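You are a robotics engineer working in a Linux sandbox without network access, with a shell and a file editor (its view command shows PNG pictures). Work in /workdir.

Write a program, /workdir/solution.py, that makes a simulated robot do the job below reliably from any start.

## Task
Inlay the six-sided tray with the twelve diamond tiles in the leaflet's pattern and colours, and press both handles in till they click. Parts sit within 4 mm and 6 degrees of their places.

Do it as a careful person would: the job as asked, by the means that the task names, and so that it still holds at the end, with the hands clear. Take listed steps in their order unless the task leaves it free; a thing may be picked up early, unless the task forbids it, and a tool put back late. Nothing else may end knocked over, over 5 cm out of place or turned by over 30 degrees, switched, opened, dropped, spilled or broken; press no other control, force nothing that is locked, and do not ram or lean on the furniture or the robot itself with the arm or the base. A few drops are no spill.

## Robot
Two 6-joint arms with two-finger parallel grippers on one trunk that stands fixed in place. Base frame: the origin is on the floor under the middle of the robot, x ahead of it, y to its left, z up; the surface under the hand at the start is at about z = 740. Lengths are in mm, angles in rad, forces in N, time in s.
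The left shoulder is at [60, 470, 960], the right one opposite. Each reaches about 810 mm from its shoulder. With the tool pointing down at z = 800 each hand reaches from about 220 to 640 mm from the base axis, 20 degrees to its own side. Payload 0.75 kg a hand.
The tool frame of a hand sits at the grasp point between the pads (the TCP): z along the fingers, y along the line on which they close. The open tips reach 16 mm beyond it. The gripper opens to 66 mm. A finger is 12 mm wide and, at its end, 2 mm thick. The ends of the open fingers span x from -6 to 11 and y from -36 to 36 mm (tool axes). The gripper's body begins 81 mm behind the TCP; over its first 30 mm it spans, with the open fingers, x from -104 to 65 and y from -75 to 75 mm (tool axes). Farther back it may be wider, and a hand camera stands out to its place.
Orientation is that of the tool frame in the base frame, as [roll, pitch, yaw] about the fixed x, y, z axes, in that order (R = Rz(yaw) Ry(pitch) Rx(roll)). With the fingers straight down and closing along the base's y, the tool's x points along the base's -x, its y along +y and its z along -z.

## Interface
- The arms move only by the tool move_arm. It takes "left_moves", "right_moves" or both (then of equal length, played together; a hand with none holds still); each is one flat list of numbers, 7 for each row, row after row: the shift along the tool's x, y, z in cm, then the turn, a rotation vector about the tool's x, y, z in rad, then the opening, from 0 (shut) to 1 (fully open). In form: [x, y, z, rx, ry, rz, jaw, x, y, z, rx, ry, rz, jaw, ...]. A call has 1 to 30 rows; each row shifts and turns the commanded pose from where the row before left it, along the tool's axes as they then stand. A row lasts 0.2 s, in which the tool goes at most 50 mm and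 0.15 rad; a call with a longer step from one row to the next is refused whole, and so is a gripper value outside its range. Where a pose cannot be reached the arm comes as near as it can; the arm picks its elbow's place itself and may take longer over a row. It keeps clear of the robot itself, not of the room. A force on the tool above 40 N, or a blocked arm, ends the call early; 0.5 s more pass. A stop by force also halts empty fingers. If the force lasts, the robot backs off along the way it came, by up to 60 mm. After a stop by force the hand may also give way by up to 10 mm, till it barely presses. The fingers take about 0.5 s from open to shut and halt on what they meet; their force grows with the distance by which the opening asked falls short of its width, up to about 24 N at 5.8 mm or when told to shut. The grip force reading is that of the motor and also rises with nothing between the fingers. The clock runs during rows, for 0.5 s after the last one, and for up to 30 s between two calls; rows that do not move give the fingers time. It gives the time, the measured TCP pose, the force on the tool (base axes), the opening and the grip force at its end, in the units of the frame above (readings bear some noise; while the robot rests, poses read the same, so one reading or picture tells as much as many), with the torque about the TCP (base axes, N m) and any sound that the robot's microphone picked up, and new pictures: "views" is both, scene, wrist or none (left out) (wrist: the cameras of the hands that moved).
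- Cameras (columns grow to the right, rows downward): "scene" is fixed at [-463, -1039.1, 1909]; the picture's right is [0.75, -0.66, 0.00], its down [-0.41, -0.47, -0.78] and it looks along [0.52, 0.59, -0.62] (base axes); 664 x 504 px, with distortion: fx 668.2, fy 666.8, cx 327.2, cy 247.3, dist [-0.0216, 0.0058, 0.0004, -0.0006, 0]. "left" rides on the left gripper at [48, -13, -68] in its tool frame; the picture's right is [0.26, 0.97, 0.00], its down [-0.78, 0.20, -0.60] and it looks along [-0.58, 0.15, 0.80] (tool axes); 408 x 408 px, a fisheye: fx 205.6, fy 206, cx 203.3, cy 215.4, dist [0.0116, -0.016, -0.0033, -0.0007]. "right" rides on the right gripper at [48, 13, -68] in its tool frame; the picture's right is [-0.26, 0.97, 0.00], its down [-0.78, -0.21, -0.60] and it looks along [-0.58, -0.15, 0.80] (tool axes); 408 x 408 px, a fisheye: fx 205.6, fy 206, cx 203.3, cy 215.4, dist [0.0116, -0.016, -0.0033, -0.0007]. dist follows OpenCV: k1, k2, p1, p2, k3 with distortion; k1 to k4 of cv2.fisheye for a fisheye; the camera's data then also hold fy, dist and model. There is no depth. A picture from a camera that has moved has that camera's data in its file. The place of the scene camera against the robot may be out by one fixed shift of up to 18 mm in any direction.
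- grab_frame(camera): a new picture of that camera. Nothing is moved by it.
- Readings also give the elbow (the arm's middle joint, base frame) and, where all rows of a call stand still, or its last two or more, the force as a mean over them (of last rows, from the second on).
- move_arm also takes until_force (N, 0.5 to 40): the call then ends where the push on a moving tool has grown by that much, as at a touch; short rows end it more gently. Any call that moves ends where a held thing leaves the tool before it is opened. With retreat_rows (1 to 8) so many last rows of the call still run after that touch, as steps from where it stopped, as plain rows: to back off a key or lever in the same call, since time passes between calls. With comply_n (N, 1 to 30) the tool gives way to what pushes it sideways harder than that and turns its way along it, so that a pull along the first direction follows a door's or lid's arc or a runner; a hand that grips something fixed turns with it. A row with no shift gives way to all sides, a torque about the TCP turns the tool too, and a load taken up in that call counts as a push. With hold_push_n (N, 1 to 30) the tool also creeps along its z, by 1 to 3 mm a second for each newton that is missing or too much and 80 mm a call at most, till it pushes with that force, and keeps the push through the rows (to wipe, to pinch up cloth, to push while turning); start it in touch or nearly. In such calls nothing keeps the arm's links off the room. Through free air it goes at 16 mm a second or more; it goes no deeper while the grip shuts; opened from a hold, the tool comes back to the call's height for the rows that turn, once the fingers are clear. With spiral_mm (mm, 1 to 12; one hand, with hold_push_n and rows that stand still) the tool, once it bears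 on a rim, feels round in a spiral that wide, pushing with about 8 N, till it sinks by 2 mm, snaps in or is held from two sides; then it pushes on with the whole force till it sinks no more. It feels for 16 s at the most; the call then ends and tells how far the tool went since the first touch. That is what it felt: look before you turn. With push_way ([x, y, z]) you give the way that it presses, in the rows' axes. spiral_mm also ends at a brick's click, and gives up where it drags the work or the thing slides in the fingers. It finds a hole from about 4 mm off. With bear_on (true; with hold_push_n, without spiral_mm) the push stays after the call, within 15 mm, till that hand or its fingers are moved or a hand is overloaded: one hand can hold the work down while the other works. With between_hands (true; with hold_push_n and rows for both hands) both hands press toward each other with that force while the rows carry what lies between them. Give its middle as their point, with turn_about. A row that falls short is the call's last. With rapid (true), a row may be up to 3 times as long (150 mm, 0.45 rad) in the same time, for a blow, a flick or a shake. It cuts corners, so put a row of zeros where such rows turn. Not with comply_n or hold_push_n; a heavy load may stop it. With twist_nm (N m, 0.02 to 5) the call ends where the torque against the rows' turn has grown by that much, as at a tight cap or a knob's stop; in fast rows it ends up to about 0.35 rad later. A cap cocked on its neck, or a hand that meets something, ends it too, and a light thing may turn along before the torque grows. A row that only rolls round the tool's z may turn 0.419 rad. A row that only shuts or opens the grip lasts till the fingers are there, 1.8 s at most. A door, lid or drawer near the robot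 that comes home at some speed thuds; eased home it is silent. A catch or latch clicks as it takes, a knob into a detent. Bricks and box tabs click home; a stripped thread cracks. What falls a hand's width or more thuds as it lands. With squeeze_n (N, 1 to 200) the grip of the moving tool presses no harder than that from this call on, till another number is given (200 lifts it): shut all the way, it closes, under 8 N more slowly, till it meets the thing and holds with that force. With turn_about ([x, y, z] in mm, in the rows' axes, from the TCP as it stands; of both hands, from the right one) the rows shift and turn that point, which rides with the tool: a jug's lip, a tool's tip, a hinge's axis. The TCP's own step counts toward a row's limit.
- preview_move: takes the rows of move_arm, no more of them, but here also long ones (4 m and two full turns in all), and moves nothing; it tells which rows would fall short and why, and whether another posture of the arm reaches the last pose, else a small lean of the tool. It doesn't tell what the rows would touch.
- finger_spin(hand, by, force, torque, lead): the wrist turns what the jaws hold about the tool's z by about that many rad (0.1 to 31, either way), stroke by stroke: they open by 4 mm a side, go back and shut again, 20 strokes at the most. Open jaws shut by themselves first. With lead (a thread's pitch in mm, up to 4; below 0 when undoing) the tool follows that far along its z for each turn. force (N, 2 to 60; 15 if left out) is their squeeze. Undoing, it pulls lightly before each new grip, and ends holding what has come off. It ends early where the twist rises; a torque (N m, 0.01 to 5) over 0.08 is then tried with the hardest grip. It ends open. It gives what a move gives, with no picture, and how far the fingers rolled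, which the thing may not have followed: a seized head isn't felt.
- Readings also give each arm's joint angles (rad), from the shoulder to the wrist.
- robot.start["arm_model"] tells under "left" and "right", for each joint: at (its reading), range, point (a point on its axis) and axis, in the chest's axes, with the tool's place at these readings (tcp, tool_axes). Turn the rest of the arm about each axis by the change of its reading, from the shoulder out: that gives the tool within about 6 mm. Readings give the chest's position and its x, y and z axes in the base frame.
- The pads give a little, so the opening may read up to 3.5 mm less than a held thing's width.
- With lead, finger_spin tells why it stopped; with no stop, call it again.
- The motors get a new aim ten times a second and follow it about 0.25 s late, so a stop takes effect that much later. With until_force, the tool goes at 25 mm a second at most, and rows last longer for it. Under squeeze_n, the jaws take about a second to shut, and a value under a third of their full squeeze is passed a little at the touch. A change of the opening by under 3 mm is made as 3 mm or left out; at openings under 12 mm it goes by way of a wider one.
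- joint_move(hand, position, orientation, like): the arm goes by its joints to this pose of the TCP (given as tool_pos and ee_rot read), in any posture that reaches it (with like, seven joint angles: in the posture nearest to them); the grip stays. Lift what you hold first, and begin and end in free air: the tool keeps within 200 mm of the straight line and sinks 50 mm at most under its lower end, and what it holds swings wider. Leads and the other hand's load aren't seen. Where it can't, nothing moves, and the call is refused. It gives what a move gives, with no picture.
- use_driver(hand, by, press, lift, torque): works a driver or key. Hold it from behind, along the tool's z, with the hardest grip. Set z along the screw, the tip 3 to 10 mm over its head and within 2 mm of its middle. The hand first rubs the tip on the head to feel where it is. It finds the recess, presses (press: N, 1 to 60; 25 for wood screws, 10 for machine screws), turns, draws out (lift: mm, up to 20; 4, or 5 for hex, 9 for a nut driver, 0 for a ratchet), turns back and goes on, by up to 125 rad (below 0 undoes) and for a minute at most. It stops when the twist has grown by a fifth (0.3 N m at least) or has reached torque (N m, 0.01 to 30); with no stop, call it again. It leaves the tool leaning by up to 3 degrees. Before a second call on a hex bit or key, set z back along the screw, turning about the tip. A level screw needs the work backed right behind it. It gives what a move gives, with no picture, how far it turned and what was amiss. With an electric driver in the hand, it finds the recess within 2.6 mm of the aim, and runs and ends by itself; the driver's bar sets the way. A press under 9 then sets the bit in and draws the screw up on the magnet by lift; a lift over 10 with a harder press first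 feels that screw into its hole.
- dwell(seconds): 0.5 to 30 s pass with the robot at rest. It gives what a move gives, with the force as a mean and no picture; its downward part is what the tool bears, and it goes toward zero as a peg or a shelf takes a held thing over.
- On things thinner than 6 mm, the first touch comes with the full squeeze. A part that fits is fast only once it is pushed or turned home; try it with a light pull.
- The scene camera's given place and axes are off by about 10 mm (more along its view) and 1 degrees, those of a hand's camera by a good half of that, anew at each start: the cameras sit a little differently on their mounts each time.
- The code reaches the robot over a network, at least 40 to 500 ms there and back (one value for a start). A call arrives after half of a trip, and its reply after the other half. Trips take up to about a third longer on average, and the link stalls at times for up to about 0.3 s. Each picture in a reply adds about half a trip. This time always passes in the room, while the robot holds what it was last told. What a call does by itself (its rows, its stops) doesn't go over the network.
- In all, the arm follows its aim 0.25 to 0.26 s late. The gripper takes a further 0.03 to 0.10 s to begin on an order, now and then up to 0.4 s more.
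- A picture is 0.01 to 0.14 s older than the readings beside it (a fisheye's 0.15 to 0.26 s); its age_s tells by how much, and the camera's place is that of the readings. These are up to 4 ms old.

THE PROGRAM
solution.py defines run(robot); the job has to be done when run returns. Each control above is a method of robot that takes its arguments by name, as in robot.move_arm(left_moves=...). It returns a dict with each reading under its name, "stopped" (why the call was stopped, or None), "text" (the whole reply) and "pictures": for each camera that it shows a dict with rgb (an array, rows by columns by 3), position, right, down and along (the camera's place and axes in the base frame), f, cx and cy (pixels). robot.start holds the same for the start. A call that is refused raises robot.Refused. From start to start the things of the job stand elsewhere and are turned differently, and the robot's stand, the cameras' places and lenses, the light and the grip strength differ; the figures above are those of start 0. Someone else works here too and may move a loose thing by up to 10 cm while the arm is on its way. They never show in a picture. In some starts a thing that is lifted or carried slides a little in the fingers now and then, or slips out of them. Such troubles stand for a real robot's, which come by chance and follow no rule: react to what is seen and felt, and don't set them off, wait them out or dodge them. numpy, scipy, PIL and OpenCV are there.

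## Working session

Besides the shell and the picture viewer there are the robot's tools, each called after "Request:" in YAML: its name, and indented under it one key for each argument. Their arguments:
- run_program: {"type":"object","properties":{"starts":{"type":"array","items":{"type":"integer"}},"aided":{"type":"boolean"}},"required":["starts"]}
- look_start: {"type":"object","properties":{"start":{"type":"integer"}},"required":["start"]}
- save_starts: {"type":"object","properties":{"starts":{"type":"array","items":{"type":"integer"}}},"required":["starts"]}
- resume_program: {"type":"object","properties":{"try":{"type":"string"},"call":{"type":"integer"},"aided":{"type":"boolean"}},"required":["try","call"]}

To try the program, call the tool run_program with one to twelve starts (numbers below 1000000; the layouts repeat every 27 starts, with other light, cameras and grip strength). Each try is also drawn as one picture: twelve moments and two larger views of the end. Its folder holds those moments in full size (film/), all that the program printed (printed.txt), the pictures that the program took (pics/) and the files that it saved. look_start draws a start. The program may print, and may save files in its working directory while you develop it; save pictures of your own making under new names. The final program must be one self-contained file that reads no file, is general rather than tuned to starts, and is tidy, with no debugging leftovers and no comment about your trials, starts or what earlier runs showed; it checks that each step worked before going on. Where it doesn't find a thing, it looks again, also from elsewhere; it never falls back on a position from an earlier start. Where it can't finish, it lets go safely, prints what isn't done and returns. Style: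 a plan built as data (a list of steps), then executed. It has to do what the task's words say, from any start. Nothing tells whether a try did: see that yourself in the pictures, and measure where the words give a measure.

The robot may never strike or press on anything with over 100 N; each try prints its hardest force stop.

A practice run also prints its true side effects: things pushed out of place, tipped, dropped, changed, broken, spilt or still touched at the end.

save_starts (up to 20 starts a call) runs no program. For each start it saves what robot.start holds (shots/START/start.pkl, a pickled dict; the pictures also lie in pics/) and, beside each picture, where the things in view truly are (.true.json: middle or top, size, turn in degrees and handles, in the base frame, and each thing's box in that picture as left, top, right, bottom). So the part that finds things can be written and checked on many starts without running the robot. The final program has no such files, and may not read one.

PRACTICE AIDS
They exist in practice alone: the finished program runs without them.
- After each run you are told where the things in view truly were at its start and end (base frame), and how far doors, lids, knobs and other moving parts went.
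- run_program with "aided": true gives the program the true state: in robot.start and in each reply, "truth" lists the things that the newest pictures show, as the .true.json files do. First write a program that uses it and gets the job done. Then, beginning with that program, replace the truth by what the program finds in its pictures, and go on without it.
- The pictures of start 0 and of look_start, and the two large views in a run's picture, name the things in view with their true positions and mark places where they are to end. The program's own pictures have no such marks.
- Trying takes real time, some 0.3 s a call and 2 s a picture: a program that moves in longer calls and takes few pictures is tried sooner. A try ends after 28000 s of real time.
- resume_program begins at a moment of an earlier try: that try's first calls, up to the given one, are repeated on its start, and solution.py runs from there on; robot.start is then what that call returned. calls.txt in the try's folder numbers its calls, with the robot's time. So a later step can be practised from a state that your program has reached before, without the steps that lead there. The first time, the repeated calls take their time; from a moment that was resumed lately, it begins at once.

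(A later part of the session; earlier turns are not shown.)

```bash
cd /workdir && cat src/h_plan.py
```

```text
# ---------------------------------------------------------------- choosing grips

Carry = namedtuple("Carry", "cost thing arm grip goal")
BARE = Relief([])
STANDOFF = 4.5                      # of the shut fingers from what they are about to push
PUSHER = np.array([p for p in np.vstack(both_fingers(hull_points(FINGER_END, 41), 0)) if p[2] > TIP - 12])


def strain(arm, poses):
    """A cost for having the hand at each pose, which grows toward the end of the arm's reach and with past troubles."""
    room = joint_room(arm.solver()(poses))
    return np.where(room > LEAST_ROOM, 0.03 / np.maximum(room, LEAST_ROOM), np.inf) + 0.3 * arm.troubles_near(poses)


def room_under(relief, poses, opening):
    """How far the hand could sink at these poses; the lower finger of a tilted one may just brush."""
    return relief.clearance(poses, hand_parts(opening)) + 5 * np.abs(poses[:, 2, 1])


def grip_costs(arm, grips, T, relief):
    """What each grip costs an arm on a thing at this pose; infinite where the hand cannot get there."""
    poses = T @ np.array([grip.T for grip in grips])
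    costs = np.maximum(strain(arm, poses), strain(arm, pose(35 * UP) @ poses)) + 0.2 * (1 + poses[:, 2, 2])
    openings = np.array([grip.opening for grip in grips])
    for opening in set(openings):
        chosen = np.isfinite(costs) & (openings == opening)
        if chosen.any():
            gap = room_under(relief, poses[chosen], opening)
            costs[chosen] += np.where(gap > 0, 0.1 * np.exp(-gap), np.inf)
    return costs


class Ways:
    """The ways in which either arm can take a thing where it lies, and bring it to a goal."""

    def __init__(self, bench, thing, goal=None):
        self.bench, self.thing, self.relief = bench, thing, bench.relief(thing)
        own = np.array([grip.cost for grip in thing.GRIPS])
        T = thing.rests(self.relief)(thing.T[None])[0]
        T = T if apart(T, thing.T)[0] < 4 else thing.T
        self.take = {arm: own + 0.3 * thing.moves + grip_costs(arm, thing.GRIPS, T, self.relief)
                     for arm in bench.arms if thing in bench.lying() and not bench.burdens(thing)}
        own = np.where([grip.fitting for grip in thing.GRIPS], own, np.inf)
        self.goals = [] if goal is None else twins(goal)
        self.bring = {(arm, k): own + 2 * grip_costs(arm, thing.GRIPS, T, self.relief)
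                      for arm in bench.arms for k, T in enumerate(self.goals)
                      if isinstance(thing, Tile) or arm.side * (inv(bench.rig.tray) @ T)[1, 3] > 0}

    def direct(self):
        """The best carry straight to the goal, if there is one."""
        carries = []
        for (arm, k), bring in self.bring.items():
            costs = self.take.get(arm, np.inf) + bring
            carries.append(Carry(costs.min(), self.thing, arm, self.thing.GRIPS[costs.argmin()], self.goals[k]))
        return cheapest(carries)

    def free_spots(self):
        """Frames on the bare board in which the thing could lie with room around it."""
        spots = np.array([self.bench.board @ flat_pose(x, y, 0, yaw * DEG)
                          for x in range(-140, 141, 20) for y in range(-380, 381, 20) for yaw in range(0, 360, 15)])
        points = carried(spots @ self.thing.LYING, self.thing.POINTS[::2])
        return spots[(self.relief.height(points, 14) == BOARD_TOP).all(1) & (self.relief.height(points) == BOARD_TOP).all(1)]

    def lowered(self, grip, shares):
        """The ways to have a held thing on a bare top, as costs and poses: flat, or tilted to spare the hand."""
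        for flip, share in itertools.product(twins(np.eye(4)), shares):
            T = self.thing.LYING @ flip
            fingers = (T @ grip.T)[:3, 2]
            tilt = share * math.acos(np.clip(-fingers[2], -1, 1))
            T = self.thing.rests(BARE)(nudged(T, np.r_[0, 0, 0, tilt * unit(np.cross(UP, fingers))])[None])[0]
            lack = -room_under(BARE, (T @ grip.T)[None], grip.opening)[0]
            if lack < 13 * share ** 2:
                yield (tilt / (20 * DEG)) ** 2, raised(T, max(lack, 0) - TABLE_TOP)

    def options_at(self, spots, holds, shares=(0,)):
        """For each spot the best of these holds (cost, arm, grip): its cost, and its arm, grip and the thing's pose."""
        table, options = [], []
        for cost, arm, grip in holds:
            for extra, T in self.lowered(grip, shares) if len([o for o in options if o[0] is arm]) < 90 else ():
                table.append(cost + extra + strain(arm, spots @ (T @ grip.T)))
                options.append((arm, grip, T))
        if not options:
            return np.full(len(spots), np.inf), []
        return np.min(table, 0), [options[k] for k in np.argmin(table, 0)]

    def holds(self, tables):
        """The usable grips of these tables of costs (by arm), the cheapest first."""
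        holds = [(costs[k], arm, self.thing.GRIPS[k]) for arm, costs in tables for k in np.flatnonzero(np.isfinite(costs))]
        return sorted(holds, key=lambda hold: hold[0])

    def relay(self, holds=None):
        """The best carry to a spot on the board from which the goal can be reached, if there is one."""
        spots = self.free_spots()
        if not len(spots):
            return None
        costs, first = self.options_at(spots, holds or self.holds(self.take.items()), (0, 0.35, 0.7, 1))
        hops = [first]
        if len(self.goals):
            onward, second = self.options_at(spots, self.holds((arm, costs) for (arm, _), costs in self.bring.items()))
            costs, hops = costs + onward, [first, second]
        costs = costs + np.linalg.norm(spots[:, :2, 3] - self.thing.place[:2], axis=1) / 4000
        for other in self.bench.lying(self.thing):
            costs = costs + 0.5 * np.exp((60 - np.linalg.norm(spots[:, :2, 3] - other.place[:2], axis=1)) / 25)
        for k in np.argsort(costs)[:min(600, np.isfinite(costs).sum())]:
            if all(room_under(self.relief, (spots[k] @ T @ grip.T)[None], grip.opening + 4)[0] > -1
                   for _, grip, T in (hop[k] for hop in hops)):
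                arm, grip, T = first[k]
                return Carry(costs[k], self.thing, arm, grip, spots[k] @ T)
        return None


def easiest(arms, poses):
    """The arm, and the one of these poses, with which the hand is most upright and has reach to spare."""
    poses = np.array(poses)
    costs = np.array([np.maximum(strain(arm, poses), strain(arm, pose(50 * UP) @ poses)) + 1 + poses[:, 2, 2] for arm in arms])
    if np.isinf(costs.min()):
        raise Trouble("a place is out of reach")
    return arms[costs.min(1).argmin()], poses[costs.min(0).argmin()]


def pushing_pose(R, point, way, depth):
    """The shut hand with axes R, about to push this way on a wall whose top edge runs through the point."""
    T = grip_pose(R, point, -UP, depth)
    ahead = apply(T, PUSHER) - point
    return shifted(T, -((ahead[ahead[:, 2] < 0] @ way).max() + STANDOFF) * way)


def shove_options():
    """The hand's poses from which a tile can be pushed by a side, the directions, and costs; in the tile's frame."""
    options = []
    for bearing, turn, lean, along in itertools.product((60, 120, 240, 300), range(0, 360, 15), range(0, 41, 8), (0, 7, -7)):
        way, side, _ = rot_z(bearing * DEG).T
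        T = pushing_pose(tool_axes((bearing + turn) * DEG, lean * DEG), along * side - TILE_WIDTH / 2 * way, way, 6.5)
        options.append((T, way, 0.3 * (lean / 30) ** 2 + abs(along) / 20 + 0.3 * abs(math.cos(turn * DEG))))
    return [np.array(column) for column in zip(*options)]


SHOVES = shove_options()


def best_shove(bench, tile, way):
    """How to push a tile about this way, if there is room: an arm, its shut hand beside the tile, the direction."""
    poses, ways = tile.T @ SHOVES[0], unit(SHOVES[1] @ tile.T[:3, :3].T * [1, 1, 0])
    costs = SHOVES[2] - 3 * ways @ unit(way)
    costs[(bench.relief(tile).clearance(poses, hand_parts(0)) < 0) | (ways @ unit(way) < 0.3)] = np.inf
    costs = np.array([costs + 2 * np.maximum(strain(arm, poses), strain(arm, pose(45 * UP) @ poses)) for arm in bench.arms])
    if np.isinf(costs.min()):
        return None
    best = costs.min(0).argmin()
    return bench.arms[costs[:, best].argmin()], poses[best], ways[best]


def best_rake(bench, thing):
    """How to draw a thing nearer with the shut fingers, if there is room: an arm, its first pose and its shift."""
    arm, relief, others = bench.arm_near(thing.place), bench.relief(), bench.relief(thing)
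    radial, points = math.atan2(*(thing.place - shoulder(arm.hand))[1::-1]), apply(thing.T, thing.POINTS)
    hands = np.array([grip_pose(tool_axes(radial, lean * DEG) @ rot_z(roll * DEG), np.zeros(3), -UP, -1.5)
                      for lean in range(0, 46, 5) for roll in range(0, 360, 45)])
    best = (np.inf, None)
    for turn, distance, hook in itertools.product((0, 35, -35), (45, 25), apply(thing.T, thing.INSIDE[1::3])):
        way = -rot_z(radial + turn * DEG)[:, 0]
        if (others.height(points + np.linspace(0, distance + 10, 9)[:, None, None] * way) > others.height(points) + 1).any():
            continue
        for gap in range(14, 51, 6):
            firsts, shift = pose(np.r_[hook[:2], others.height(hook)] - gap * way) @ hands, (distance + 8) * way
            costs = strain(arm, firsts) + 1 + hands[:, 2, 2] + (gap - distance + np.cross(way, hook - points.mean(0))[2] ** 2 / 40) / 50
            for k in np.flatnonzero(costs < best[0]):
                if costs[k] < best[0] and min(relief.clearance(firsts[[k]], hand_parts(0)),
                                              others.clearance(pose(shift) @ firsts[[k]], hand_parts(0))) >= 0:
                    best = (costs[k], (arm, firsts[k], shift))
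    return best[1]


def cheapest(carries):
    return min((carry for carry in carries if carry and np.isfinite(carry.cost)), key=lambda c: c.cost, default=None)


def outline_of(T):
    return apply(T, at_height(TILE_CORNERS, 0))[:, :2]


def room_about(T, neighbours, shifts=np.zeros((1, 2))):
    """The least gap to the rim and to these poses of tiles that a tile has at each shift from a pose in the tray."""
    own = outline_of(T)
    corners = own + shifts[:, None]
    room = RIM_IN - (corners @ side_normals(hexagon(RIM_IN)).T).max((1, 2))
    for other in map(outline_of, neighbours):
        normals = np.vstack([side_normals(own), side_normals(other)])
        room = np.minimum(room, ((other @ normals.T).min(0) - (corners @ normals.T).max(1)).max(1))
    return room


def easiest_entry(slot, neighbours):
    """The pose near a slot at which a tile has most room, and that room."""
    aim = slot_pose(slot, 0.0 if is_outer(slot) else 1.2)
    shifts = np.array(list(itertools.product(np.arange(-4, 4.1, 0.25), repeat=2)))
    room = room_about(aim, neighbours, shifts)
    best = np.argmax(np.minimum(room, 2.2) - 0.1 * np.linalg.norm(shifts, axis=1))
    return shifted(aim, [*shifts[best], 0]), room[best]
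```

```bash
cd /workdir && cat src/i_job.py
```

```text
# ---------------------------------------------------------------- the work

NEAR_ENOUGH, BEST_PLACE = 512.0, 475.0          # for the tray's middle, if the hands are to reach all of it
SEATED, SEATING_FORCE = 0.9, 2.5                # how far outward of its slot's middle a tile bears on its neighbours
LEAST_SLACK = 0.7                               # on each side of a tile that is to go into its slot


class Job(Bench):
    """The skills of the job. Each step first sees whether it is needed, so it can be done over."""

    first_place = None

    # ---- taking up and putting down

    def pick(self, carry):
        """Takes up a thing; tells False if it lay otherwise than the carry was planned for."""
        thing, arm, grip, planned = carry.thing, carry.arm, carry.grip, carry.thing.T
        arm.open()
        self.travel(arm, backed(planned @ grip.T, 65))
        if not self.refind(thing, self.look(arm)):
            arm.shun()
            self.find_again(thing)
            return False
        if np.greater(apart(thing.T, planned), (8, 7)).any():
            return False
        arm.open(grip.opening)
        arm.go(backed(thing.T @ grip.T, 22), 20)
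        seen = thing.T
        if not self.refind(thing, self.look(arm)) or np.greater(apart(thing.T, seen), (6, 7)).any():
            thing.T = seen
            return self.give_up(arm)
        arm.go(backed(thing.T @ grip.T, 8), 10)
        T, relief = thing.T @ grip.T, self.relief(thing)
        miss = arm.go(raised(T, max(0, 0.5 - relief.clearance(T[None], hand_parts(grip.opening))[0])), 6, free=False)
        if miss[2] < -4.5:
            return self.give_up(arm)
        if isinstance(thing, Handle) and relief.clearance(T[None], hand_parts(grip.opening))[0] < 2:
            arm.set_jaw(grip.width + 4)
            arm.go(raised(T, -2.5), 3, free=False)
        width = arm.set_jaw(0)
        if not grip.width - 5 < width < grip.width + 3:
            arm.set_jaw(max(grip.opening, width + 6))
            return self.give_up(arm)
        arm.load, arm.grip, thing.home = thing, inv(thing.T) @ arm.tool(), None
        arm.go(raised(arm.tool(), 45), 12, via=[raised(arm.tool(), 12)])
        return True

    def give_up(self, arm):
        arm.shun()
        self.back_off(arm)
        return False

    def back_off(self, arm, distance=45):
        arm.go(backed(arm.tool(), distance), 15)

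    def let_go(self, arm):
        arm.load.T = arm.tool() @ inv(arm.grip)
        arm.load = None
        arm.set_jaw(arm.reading("width") + 9)

    def put_down(self, arm, goal=None, margin=0.0):
        """Lays the held thing on the bare board, if possible so that it can go on to the goal from there."""
        thing, width = arm.load, arm.reading("width")
        holds = [(0.0, arm, Grip(arm.grip, width, width + 9, 0.0))]
        carry = Ways(self, thing, goal).relay(holds) or Ways(self, thing).relay(holds)
        if carry is None:
            raise Trouble(f"there is no room to put the {thing} down")
        T = raised(carry.goal @ arm.grip, margin)
        self.travel(arm, raised(T, 35))
        arm.go(raised(T, 8), 12)
        arm.go(T, 6, free=False)
        self.let_go(arm)
        self.back_off(arm)
        if abs(carry.goal[2, 2] - thing.LYING[2, 2]) > 0.05:
            self.find_again(thing)

    def shift(self, carry, goal=None):
        """Moves a thing to a better spot on the board; tells whether it could be taken up."""
        if not self.pick(carry):
            return False
        self.look(carry.arm)
        self.put_down(carry.arm, goal)
        return True

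    def clear_away(self, things):
        """Moves one of the things to a free spot; tells whether any can be moved."""
        carry = cheapest(Ways(self, thing).relay() for thing in things)
        if carry and self.shift(carry):
            carry.thing.moves += 1
        return carry is not None

    def rake(self, thing):
        """Draws a thing nearer that cannot be taken where it lies; tells whether there is a way to."""
        plan = best_rake(self, thing)
        if plan is None:
            return False
        (arm, T, shift), planned = plan, thing.place
        arm.open()
        self.travel(arm, raised(T, 60))
        self.refind(thing, self.look(arm))
        T = shifted(T, (thing.place - planned) * [1, 1, 0] - 2.5 * UP)
        arm.set_jaw(0)
        for height in (30, 18):
            arm.go(raised(T, height), 10)
        if arm.go(T, 6, free=False)[2] > -7:
            arm.go(shifted(T, shift), 4, free=False)
        arm.go(raised(arm.tool(), 50), 15, via=[shifted(arm.tool(), -5 * unit(shift))])
        self.find_again(thing)
        return True

    def fetch(self, stuff, goal):
        """Gets a loose thing into a hand that can bring it to the goal, by way of the board if need be."""
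        for _ in range(12):
            loose = [thing for thing in self.things if thing.home is None]
            things = [thing for thing in loose if thing.stuff == stuff]
            if self.clear_away([thing for thing in loose if thing.in_tray and thing not in things]):
                continue
            ways = [Ways(self, thing, goal) for thing in [thing for thing in things if thing.in_tray] or things]
            carry = cheapest(way.direct() for way in ways)
            relay = None if carry else cheapest(way.relay() for way in ways)
            crowd = [other for other in loose if any(0 < np.linalg.norm(other.place - way.thing.place) < 110 for way in ways)]
            if carry and self.pick(carry):
                return carry
            if relay:
                self.shift(relay, goal)
            elif not (carry or self.clear_away(crowd) or any(self.rake(way.thing) for way in ways)):
                raise Trouble(f"no {stuff} part can be brought to its place")
        raise Trouble(f"no {stuff} part could be taken up")

    def empty_hands(self):
        for arm in self.arms:
            if arm.load and arm.reading("width") < 3:
                arm.load = None
            if not arm.load and arm.jaw == 0:
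                arm.set_jaw(arm.reading("width") + 9)
            if arm.tool()[2, 3] < 840:
                self.back_off(arm) if arm.synced else arm.sync(backed(arm.tool(), 45))
            if arm.load:
                self.put_down(arm, margin=4.0)

    def stand_clear(self):
        self.empty_hands()
        for arm in self.arms:
            arm.open()
            self.park(arm)

    # ---- the board

    def line_up(self, choices, opening):
        """Lets both hands down, each to the easiest of its choice of poses in the tray's frame."""
        goals = {}
        for arm in self.arms:
            goals[arm] = inv(self.rig.tray) @ easiest([arm], self.rig.tray @ np.array(choices(arm.side)))[1]
            self.look_at(arm, apply(self.rig.tray, [0, 130 * arm.side, RIM_TOP]), 170, heading=0.0, aside=-0.6 * arm.side)
        for arm, local in goals.items():
            arm.open(opening)
            arm.go(raised(self.rig.tray @ local, 45), 25)
            self.look(arm)
            for height in (24, 14):
                arm.go(raised(self.rig.tray @ local, height), 10)
            if arm.go(self.rig.tray @ local, 6, free=False)[2] < -5:
                raise Trouble("a hand has come down on something")

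    def haul(self, way, distance):
        """Moves both hands along a straight way with as much force as that takes, bearing a little toward each other."""
        starts, forces, gone = [arm.tool() for arm in self.arms], np.zeros(2), np.zeros(2)
        for _ in range(10 + int(distance / 5)):
            goals = [shifted(start, min(gone.min() + 10, distance) * way) for start in starts]
            self.rig.play({arm: arm.rows_for(goal, 4, push=force * (way - [0, 0.15 * arm.side, 0]))
                           for arm, goal, force in zip(self.arms, goals, forces)})
            misses = np.array([offset(goal, arm.tool())[:3] for arm, goal in zip(self.arms, goals)])
            forces = np.clip(forces + 0.3 * (misses @ way - 2), 0, 16)
            before, gone = gone, np.array([offset(arm.tool(), start)[:3] @ way for arm, start in zip(self.arms, starts)])
            self.rig.state[:2] += (gone - before).min() * way[:2]
            log('HAUL', gone.round(1), forces.round(0).tolist(), misses.round(1).tolist(), [arm.reading('wrist_force') for arm in self.arms])
            if gone.min() > distance - 4 or np.abs(misses).max() > 18:
                break
        self.rig.play({arm: arm.rows_for(arm.tool(), 4) for arm in self.arms})

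    def draw_board(self):
        """Draws the board nearer by the tray's lugs if the tray's far side is out of reach."""
        self.first_place = self.rig.tray[:3, 3] if self.first_place is None else self.first_place
        if self.rig.tray[0, 3] < NEAR_ENOUGH:
            return
        for _ in range(8):
            if not self.clear_away([thing for thing in self.things if thing.in_tray or thing.on_table()]):
                break
        self.line_up(lambda side: [grip_pose(tool_axes(0, lean * DEG), np.array([-43, side * (RIM_IN + LUG_OUT) / 2, RIM_TOP]), -UP, 8)
                                   for lean in range(0, 36, 5)], 56)
        if max(abs(arm.set_jaw(0) - (LUG_OUT - RIM_IN)) for arm in self.arms) > 4.5:
            raise Trouble("the tray's lugs were missed")
        self.haul(np.array([-1.0, 0, 0]), self.rig.tray[0, 3] - BEST_PLACE)
        self.empty_hands()
        self.find_tray_again()
        self.survey()
        if self.rig.tray[0, 3] > NEAR_ENOUGH:
            raise Trouble("the board has not come near enough")

    def return_board(self):
        """Pushes the board back by the near ends of the tray's lugs."""
        if self.first_place is None or self.first_place[0] - self.rig.tray[0, 3] < 25:
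            return
        way = np.array([1.0, 0, 0])
        self.line_up(lambda side: [pushing_pose(tool_axes(0, 30 * DEG), np.array([-LUG_HALF, side * (RIM_OUT + 10), LUG_TOP]),
                                                way, 9)], 0)
        self.haul(way, self.first_place[0] - self.rig.tray[0, 3] + STANDOFF + 6)
        for arm in self.arms:
            arm.go(shifted(arm.tool(), (-12, 0, 45)), 15, via=[shifted(arm.tool(), (-12, 0, 5))])
        self.find_tray_again()
        if self.first_place[0] - self.rig.tray[0, 3] > 25:
            raise Trouble("the board has not gone back far enough")

    # ---- the tiles

    def lay_tile(self, slot):
        """Has a tile of the leaflet's colour lie well in this slot."""
        self.tidy_tray()
        if not self.at_home(slot):
            self.make_room(slot)
            self.set_tile(slot)
            self.tidy_tray()
        if not self.at_home(slot):
            raise Trouble("the tile does not lie flat in its slot")

    def laid(self, *without):
        """The poses, in the tray, of the tiles that lie in their slots."""
        return [thing.kept for thing in self.lying(*without) if thing.home in SLOTS]

    def entry(self, slot):
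        return easiest_entry(slot, self.laid())

    def set_tile(self, slot):
        """Lowers a tile into its slot where it has most room, and pushes it outward against its neighbours."""
        rig = self.rig
        carry = self.fetch(self.scheme[lie_of(slot)], raised(rig.tray @ slot_pose(slot), 8))
        arm, tile, turned = carry.arm, carry.thing, inv(rig.tray) @ carry.goal
        entry, room = self.entry(slot)
        log('ROOM', round(room, 1), offset(entry, slot_pose(slot))[:2].round(1))

        def hand_at(local, height):
            return raised(rig.tray @ twin_near(local, turned), height) @ arm.grip

        def lowest():
            return -apply(arm.grip, np.vstack(both_fingers(FINGER_END, TILE_WIDTH)))[:, 2].min()

        def sunk():
            return TILE_LEVEL + TILE_THICK - (inv(rig.tray) @ arm.tool() @ inv(arm.grip))[2, 3]

        def seat(miss):
            """Tells False if the tile rides up instead."""
            for turn in (0, 30, -30) if is_outer(slot) else (0, 0):
                way = (rig.tray[:3, :3] @ rot_z((slot + turn) * DEG))[:, 0]
                height = lowest() + 0.5 + np.clip(0.6 * miss[2], -1.5, 5)
                miss = arm.go(hand_at(slot_pose(slot, SEATED), height), 3, free=False, push=SEATING_FORCE * way)
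                if sunk() < 1.2 or miss[:3] @ way < -4.5:
                    return False
            arm.go(arm.tool(), free=False)
            return True
        self.travel(arm, hand_at(entry, 50))
        self.sight_tray(arm)
        arm.go(hand_at(entry, 24), 10)
        rode_up = False
        for attempt in range(8):
            aim = shifted(entry, 0.35 * (attempt // 2) * rot_z(2.4 * attempt)[0])
            self.look(arm)
            arm.go(hand_at(aim, 16), 6)
            miss = arm.go(hand_at(aim, lowest() - 0.5), 4, free=False)
            self.look(arm)
            log('SINK', round(sunk(), 1), 'of', round(TILE_THICK - lowest(), 1), offset(tile.kept, twin_near(entry, turned))[:2].round(1), (offset(tile.kept, twin_near(entry, turned))[3:] / DEG).round(1))
            if sunk() > max(2.0, 0.5 * (TILE_THICK - lowest())):
                if rode_up or seat(miss):
                    break
                rode_up = True
            arm.go(hand_at(entry, 24), 8, free=False, via=[raised(arm.tool(), 4)])
        else:
            raise Trouble("the tile does not go into its slot")
        self.let_go(arm)
        tile.T = rig.tray @ twin_near(entry if rode_up else slot_pose(slot, SEATED), turned)
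        self.look_over(arm, tile)

    def look_over(self, arm, tile):
        """Takes the hand up from a tile in the tray and sees how that and its neighbours now lie."""
        self.back_off(arm, 50)
        arm.set_jaw(JAW_OPEN)
        view = self.sight_tray(arm)
        for other in self.lying(tile):
            if other.home in SLOTS and np.linalg.norm(other.place - tile.place) < 70:
                self.refind(other, view)
        if not self.refind(tile, view) or room_about(tile.kept, self.laid(tile))[0] < -3.5:
            tile.home = None
            self.find_again(tile)
            self.note_homes()

    def sight_tray(self, arm):
        """A look that shows the tray, from where the hand is or else from a little way off."""
        here = arm.tool()
        inward = unit((self.rig.tray - here)[:3, 3] * [1, 1, 0])
        for aside in (None, 45, -45):
            if aside:
                arm.go(shifted(here, aside * inward + 25 * UP), 20)
            view = self.look(arm)
            if view.has_tray:
                return view
        raise Trouble("the tray cannot be made out")

    def shove(self, tile, slot, way=None):
        """Pushes a tile toward its slot's outer end with the shut fingers, by the side that suits best."""
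        def lack():
            return (self.rig.tray @ slot_pose(slot, SEATED))[:3, 3] - tile.place
        shove = best_shove(self, tile, lack() * [1, 1, 0] if way is None else way)
        if shove is None or tile.shoves >= 8:
            return
        arm, T, way = shove
        tile.shoves += 1
        beside = inv(tile.T) @ T
        arm.open()
        self.travel(arm, backed(T, 55))
        if not self.refind(tile, self.look(arm)):
            raise Trouble(f"a {tile} does not lie as it did")
        arm.set_jaw(0)
        T = tile.T @ beside
        for height in (22, 12):
            arm.go(raised(T, height), 10)
        if arm.go(T, 6, free=False)[2] > -4:
            T = shifted(T, (lack() @ way + STANDOFF) * way)
            arm.go(T, 2, free=False)
            arm.go(T, 2, free=False, push=SEATING_FORCE * way)
            arm.go(shifted(arm.tool(), -3 * way), 3, free=False)
        self.look_over(arm, tile)

    def tidy_tray(self):
        """Pushes the tiles that are nearly in their slots right into them."""
        for tile in self.tiles_in_tray():
            for _ in range(4):
                slot = self.slot_near(tile, 25, 30)
                if slot is None or is_inlaid(tile) or tile.home is None and Ways(self, tile).relay():
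                    break
                self.shove(tile, slot)

    def make_room(self, slot):
        """Pushes the neighbours of a slot that is too narrow away from it, the worst first."""
        def outward(tile):
            normals = at_height(side_normals(outline_of(tile.kept)), 0)
            return normals[np.argmax(normals @ (tile.kept - slot_pose(slot))[:3, 3])]
        tiles = [self.at_home(other) for other in neighbours_of(slot) if self.at_home(other)]
        for tile in sorted(tiles, key=lambda tile: outward(tile) @ (tile.kept - slot_pose(tile.home))[:3, 3]):
            if self.entry(slot)[1] < LEAST_SLACK and tile.home is not None:
                self.shove(tile, tile.home, self.rig.tray[:3, :3] @ outward(tile))

    def review_inlay(self):
        """Looks over the laid tiles, and seeks those afresh that no view shows lying well in their slots."""
        doubtful = [thing for thing in self.things if thing.home in SLOTS and not self.burdens(thing)]
        for arm, heading in itertools.product(self.arms, (-45, 0)):
            if doubtful:
                view = self.look_at(arm, apply(self.rig.tray, [-15, 15 * arm.side, RIM_TOP]), 165, heading=heading * arm.side * DEG)
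                doubtful = [tile for tile in doubtful if not (view.has_tray and self.refind(tile, view) and is_inlaid(tile))]
        for tile in doubtful:
            tile.home = None
        if doubtful:
            self.survey()

    def check_inlay(self):
        """Looks over the whole pattern and makes good what is amiss."""
        self.review_inlay()
        for slot in SLOTS:
            self.lay_tile(slot)
        if not all(is_inlaid(self.at_home(slot)) for slot in SLOTS):
            raise Trouble("a tile lies askew")

    # ---- the handles

    def fit_handle(self, hand):
        """Stands a handle in the lug on this hand's side and presses it in till it clicks."""
        if self.at_home(hand):
            return
        side = SIDE[hand]
        handle = next((thing for thing in self.things if isinstance(thing, Handle) and thing.T[2, 2] > 0.9
                       and apart(thing.T, self.rig.tray @ lug_pose(side))[0] < 20), None)
        if handle is None:
            carry = self.fetch("brass", raised(self.rig.tray @ lug_pose(side), 4))
            self.start_peg(carry, side)
            handle = carry.thing
        for _ in range(4):
            pegs = self.pegs_of(handle, side)
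            if pegs[:, 2].max() < -4:
                self.press_home(side)
                handle.T, handle.home = self.rig.tray @ lug_pose(side), hand
                return
            free = pegs[:, 2].argmax()
            self.sweep_peg(side, PEG_TIPS[free, 0], pegs[free, 1])
        raise Trouble("the handle's second peg does not drop into its hole")

    def start_peg(self, carry, side):
        """Strokes the held handle's visible peg over its hole till it sinks in, and leaves the handle standing."""
        arm, rig = carry.arm, self.rig
        seat, end = twin_near(lug_pose(side), inv(rig.tray) @ carry.goal), np.sign(carry.grip.T[0, 0])
        tip, hole = PEG_TIPS[int(end > 0)], apply(seat, [end * HOLE_X, 0, -COLLAR_DEPTH])
        outward = unit((hole - apply(inv(rig.tray), shoulder(arm.hand))) * [1, 1, 0])

        def aim(along, across, height):
            at = hole + along * outward + across * np.cross(UP, outward) + height * UP
            T = rig.tray @ pose(at, seat[:3, :3] @ rot_y(end * 4 * DEG)) @ pose(-tip) @ arm.grip
            if self.relief().clearance(T[None], hand_parts(20))[0] < height - 1:
                raise Trouble("the handle has turned too far in the fingers")
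            return T
        self.travel(arm, raised(carry.goal @ carry.grip.T, 40))
        self.sight_tray(arm)
        for height in (22, 12):
            arm.go(aim(-2, 0, height), 10)
            self.look(arm)
        for across in (0, 0, 0, 0.8, -0.8, 0, 1.5, -1.5, 0, 0.8, -0.8, 0):
            arm.go(aim(-2.5, across, 7), 10)
            arm.go(aim(-2.5, across, 3), 5)
            arm.go(aim(2, across, -6), 1.5, free=False, via=[aim(-2.5, across, -4)])
            view = self.look(arm)
            eye, at = apply(inv(rig.tray), [view.T[:3, 3], apply(arm.load.T, tip)]) - hole
            to_surface = (eye - at) * at[2] / (at[2] - eye[2])
            log('STROKE', across, view.n, at.round(1), (at + to_surface).round(1))
            if at[2] < -2.8 and np.linalg.norm(at[:2]) < 4:
                arm.go(aim(0, 0, -8), 2, free=False)
                self.let_go(arm)
                arm.go(raised(arm.tool() @ pose((0, 0, -40)), 45), 10, via=[arm.tool() @ pose((0, 0, -25))])
                return
            arm.grip = inv(shifted(arm.load.T, rig.tray[:3, :3] @ to_surface)) @ arm.tool()
            arm.go(raised(arm.tool(), 6), 5, free=False)
        raise Trouble("the handle's peg does not find its hole")

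    def pegs_of(self, handle, side):
        """Looks from two sides at a handle on its lug: where its pegs' tips are against their holes."""
        arm, place, views = self.arms[side < 0], apply(self.rig.tray @ lug_pose(side), -12 * UP), []
        arm.open()
        for manner in (dict(heading=-side * 80 * DEG, leans=(38, 30, 20)), dict(heading=-side * 20 * DEG, aside=0.3 * side)):
            self.travel(arm, self.viewpoint(arm, place, 135, **manner))
            views.append(self.sight_tray(arm))
        seat = self.rig.tray @ lug_pose(side)
        starts = [seat] + [seat @ pose(tip, rot_z(yaw * DEG) @ rot_y(np.sign(tip[0]) * 7 * DEG)) @ pose(-tip)
                           for tip in PEG_TIPS for yaw in (-8, -3, 3, 8)]
        fit = max((handle.fit(views, T, spread(2, 4), solids=self.hiding(handle, place)) for T in starts), key=lambda f: f.merit)
        if not handle.trusts(fit):
            raise Trouble("the handle does not stand on its lug")
        handle.T = fit.T
        return apply(inv(seat) @ fit.T, PEG_TIPS) - PEG_TIPS * [1, 1, 0] + COLLAR_DEPTH * UP

    def sweep_peg(self, side, x, astray):
        """Shoves the free leg of a standing handle sideways over its hole, into which it drops by its weight."""
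        tray = self.rig.tray
        arm, T = easiest([self.arms[side < 0]], [
            tray @ grip_pose(rot_x(-side * tilt * DEG) @ tool_axes(0, lean * DEG), np.array([x, side * HOLE_Y, LUG_TOP + 5]), -UP, 0)
            for lean in range(0, 31, 5) for tilt in (0, 6)])
        over_leg, across = shifted(T, astray * tray[:3, 1]), math.copysign(1, astray) * tray[:3, 1]
        arm.open(36)
        self.travel(arm, raised(over_leg, 55))
        self.look(arm)
        arm.go(shifted(over_leg, 2 * across), 10, via=[raised(over_leg, 20)])
        arm.set_jaw(2 * COLLAR_RADIUS + 4)
        arm.go(shifted(T, 4 * across), 1.2, free=False, via=[shifted(T, -5.5 * across)])
        arm.set_jaw(36)
        arm.go(raised(T, 55), 15)

    def press_home(self, side):
        """Bears ever harder on the middle of a handle's bar with the shut fingers till a click is heard."""
        top = pose(BAR_RADIUS * UP)
        arm, T = easiest([self.arms[side < 0]], [
            self.rig.tray @ lug_pose(side) @ top @ grip_pose(rot_y(-lean * DEG) @ tool_axes(-side * math.pi / 2, 0), np.zeros(3), -UP, 0)
            for lean in range(0, 31, 5)])
        arm.open()
        self.travel(arm, raised(T, 50))
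        self.look(arm)
        arm.set_jaw(0)
        arm.go(raised(T, 6), 6, via=[raised(T, 20)])
        clicks = self.rig.clicks
        for force in (0, 7, 13, 18, 21, 24, 27, 29, 31, 33, 35):
            miss = arm.go(T, 2, free=False, push=-force * UP)
            if self.rig.clicks > clicks or np.linalg.norm(miss[:3]) > 6 or arm.reading("wrist_force")[2] > 36:
                break
        arm.go(raised(T, 50), 12, free=False, via=[raised(T, 5)])
        if self.rig.clicks == clicks:
            raise Trouble("the handle has not clicked")


def is_inlaid(tile):
    """Whether a tile lies flat in its slot, with something to spare of what the task allows."""
    if tile is None or tile.home is None:
        return False
    miss = offset(twin_near(tile.kept, slot_pose(tile.home)), slot_pose(tile.home))
    return np.linalg.norm(miss[:2]) < 3.4 and abs(miss[2]) < 2.8 and np.linalg.norm(miss[3:]) < 5 * DEG


# ---------------------------------------------------------------- the plan

Step = namedtuple("Step", "name skill arguments vital")
PLAN = [Step("find the tray and read the leaflet", "get_ready", (), True),
        Step("find the tiles and the handles", "survey", (), False),
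        Step("bring the tray within reach", "draw_board", (), False),
        *[Step(f"lay the tile at {slot} degrees", "lay_tile", (slot,), False) for slot in SLOTS],
        Step("see that all the tiles lie in their places", "check_inlay", (), False),
        *[Step(f"press the {hand} handle in", "fit_handle", (hand,), False) for hand in HANDS],
        Step("see that the tiles still lie in their places", "check_inlay", (), False),
        Step("put the board back", "return_board", (), False),
        Step("take the hands clear", "stand_clear", (), False)]
RECOVERY = [Step("empty the hands", "empty_hands", (), True),
            Step("find the tray again", "find_tray_again", (), False),
            Step("find the loose things again", "survey", (), False),
            Step("look over the laid tiles", "review_inlay", (), False)]
ATTEMPTS = 9


def works(job, step):
    try:
        getattr(job, step.skill)(*step.arguments)
    except Trouble as trouble:
        print(f"{step.name}: {trouble}")
        for arm in job.arms:
            arm.shun()
        return False
    return True


def carry_out(job, step):
    """Tries a step till it has worked, and recovers from each setback; tells whether it did."""
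    for arm in job.arms:
        arm.shunned.clear()
    for _ in range(ATTEMPTS):
        if works(job, step):
            return True
        for remedy in RECOVERY[:1] if step.vital else RECOVERY:
            any(works(job, remedy) for _ in range(3 if remedy.vital else 1))
    return False


def run(robot):
    job, undone = Job(robot), []
    for number, step in enumerate(PLAN):
        if not carry_out(job, step):
            undone += PLAN[number:] if step.vital else [step]
            if step.vital:
                break
    print("Not done: " + "; ".join(step.name for step in undone) if undone else "Done.")
```

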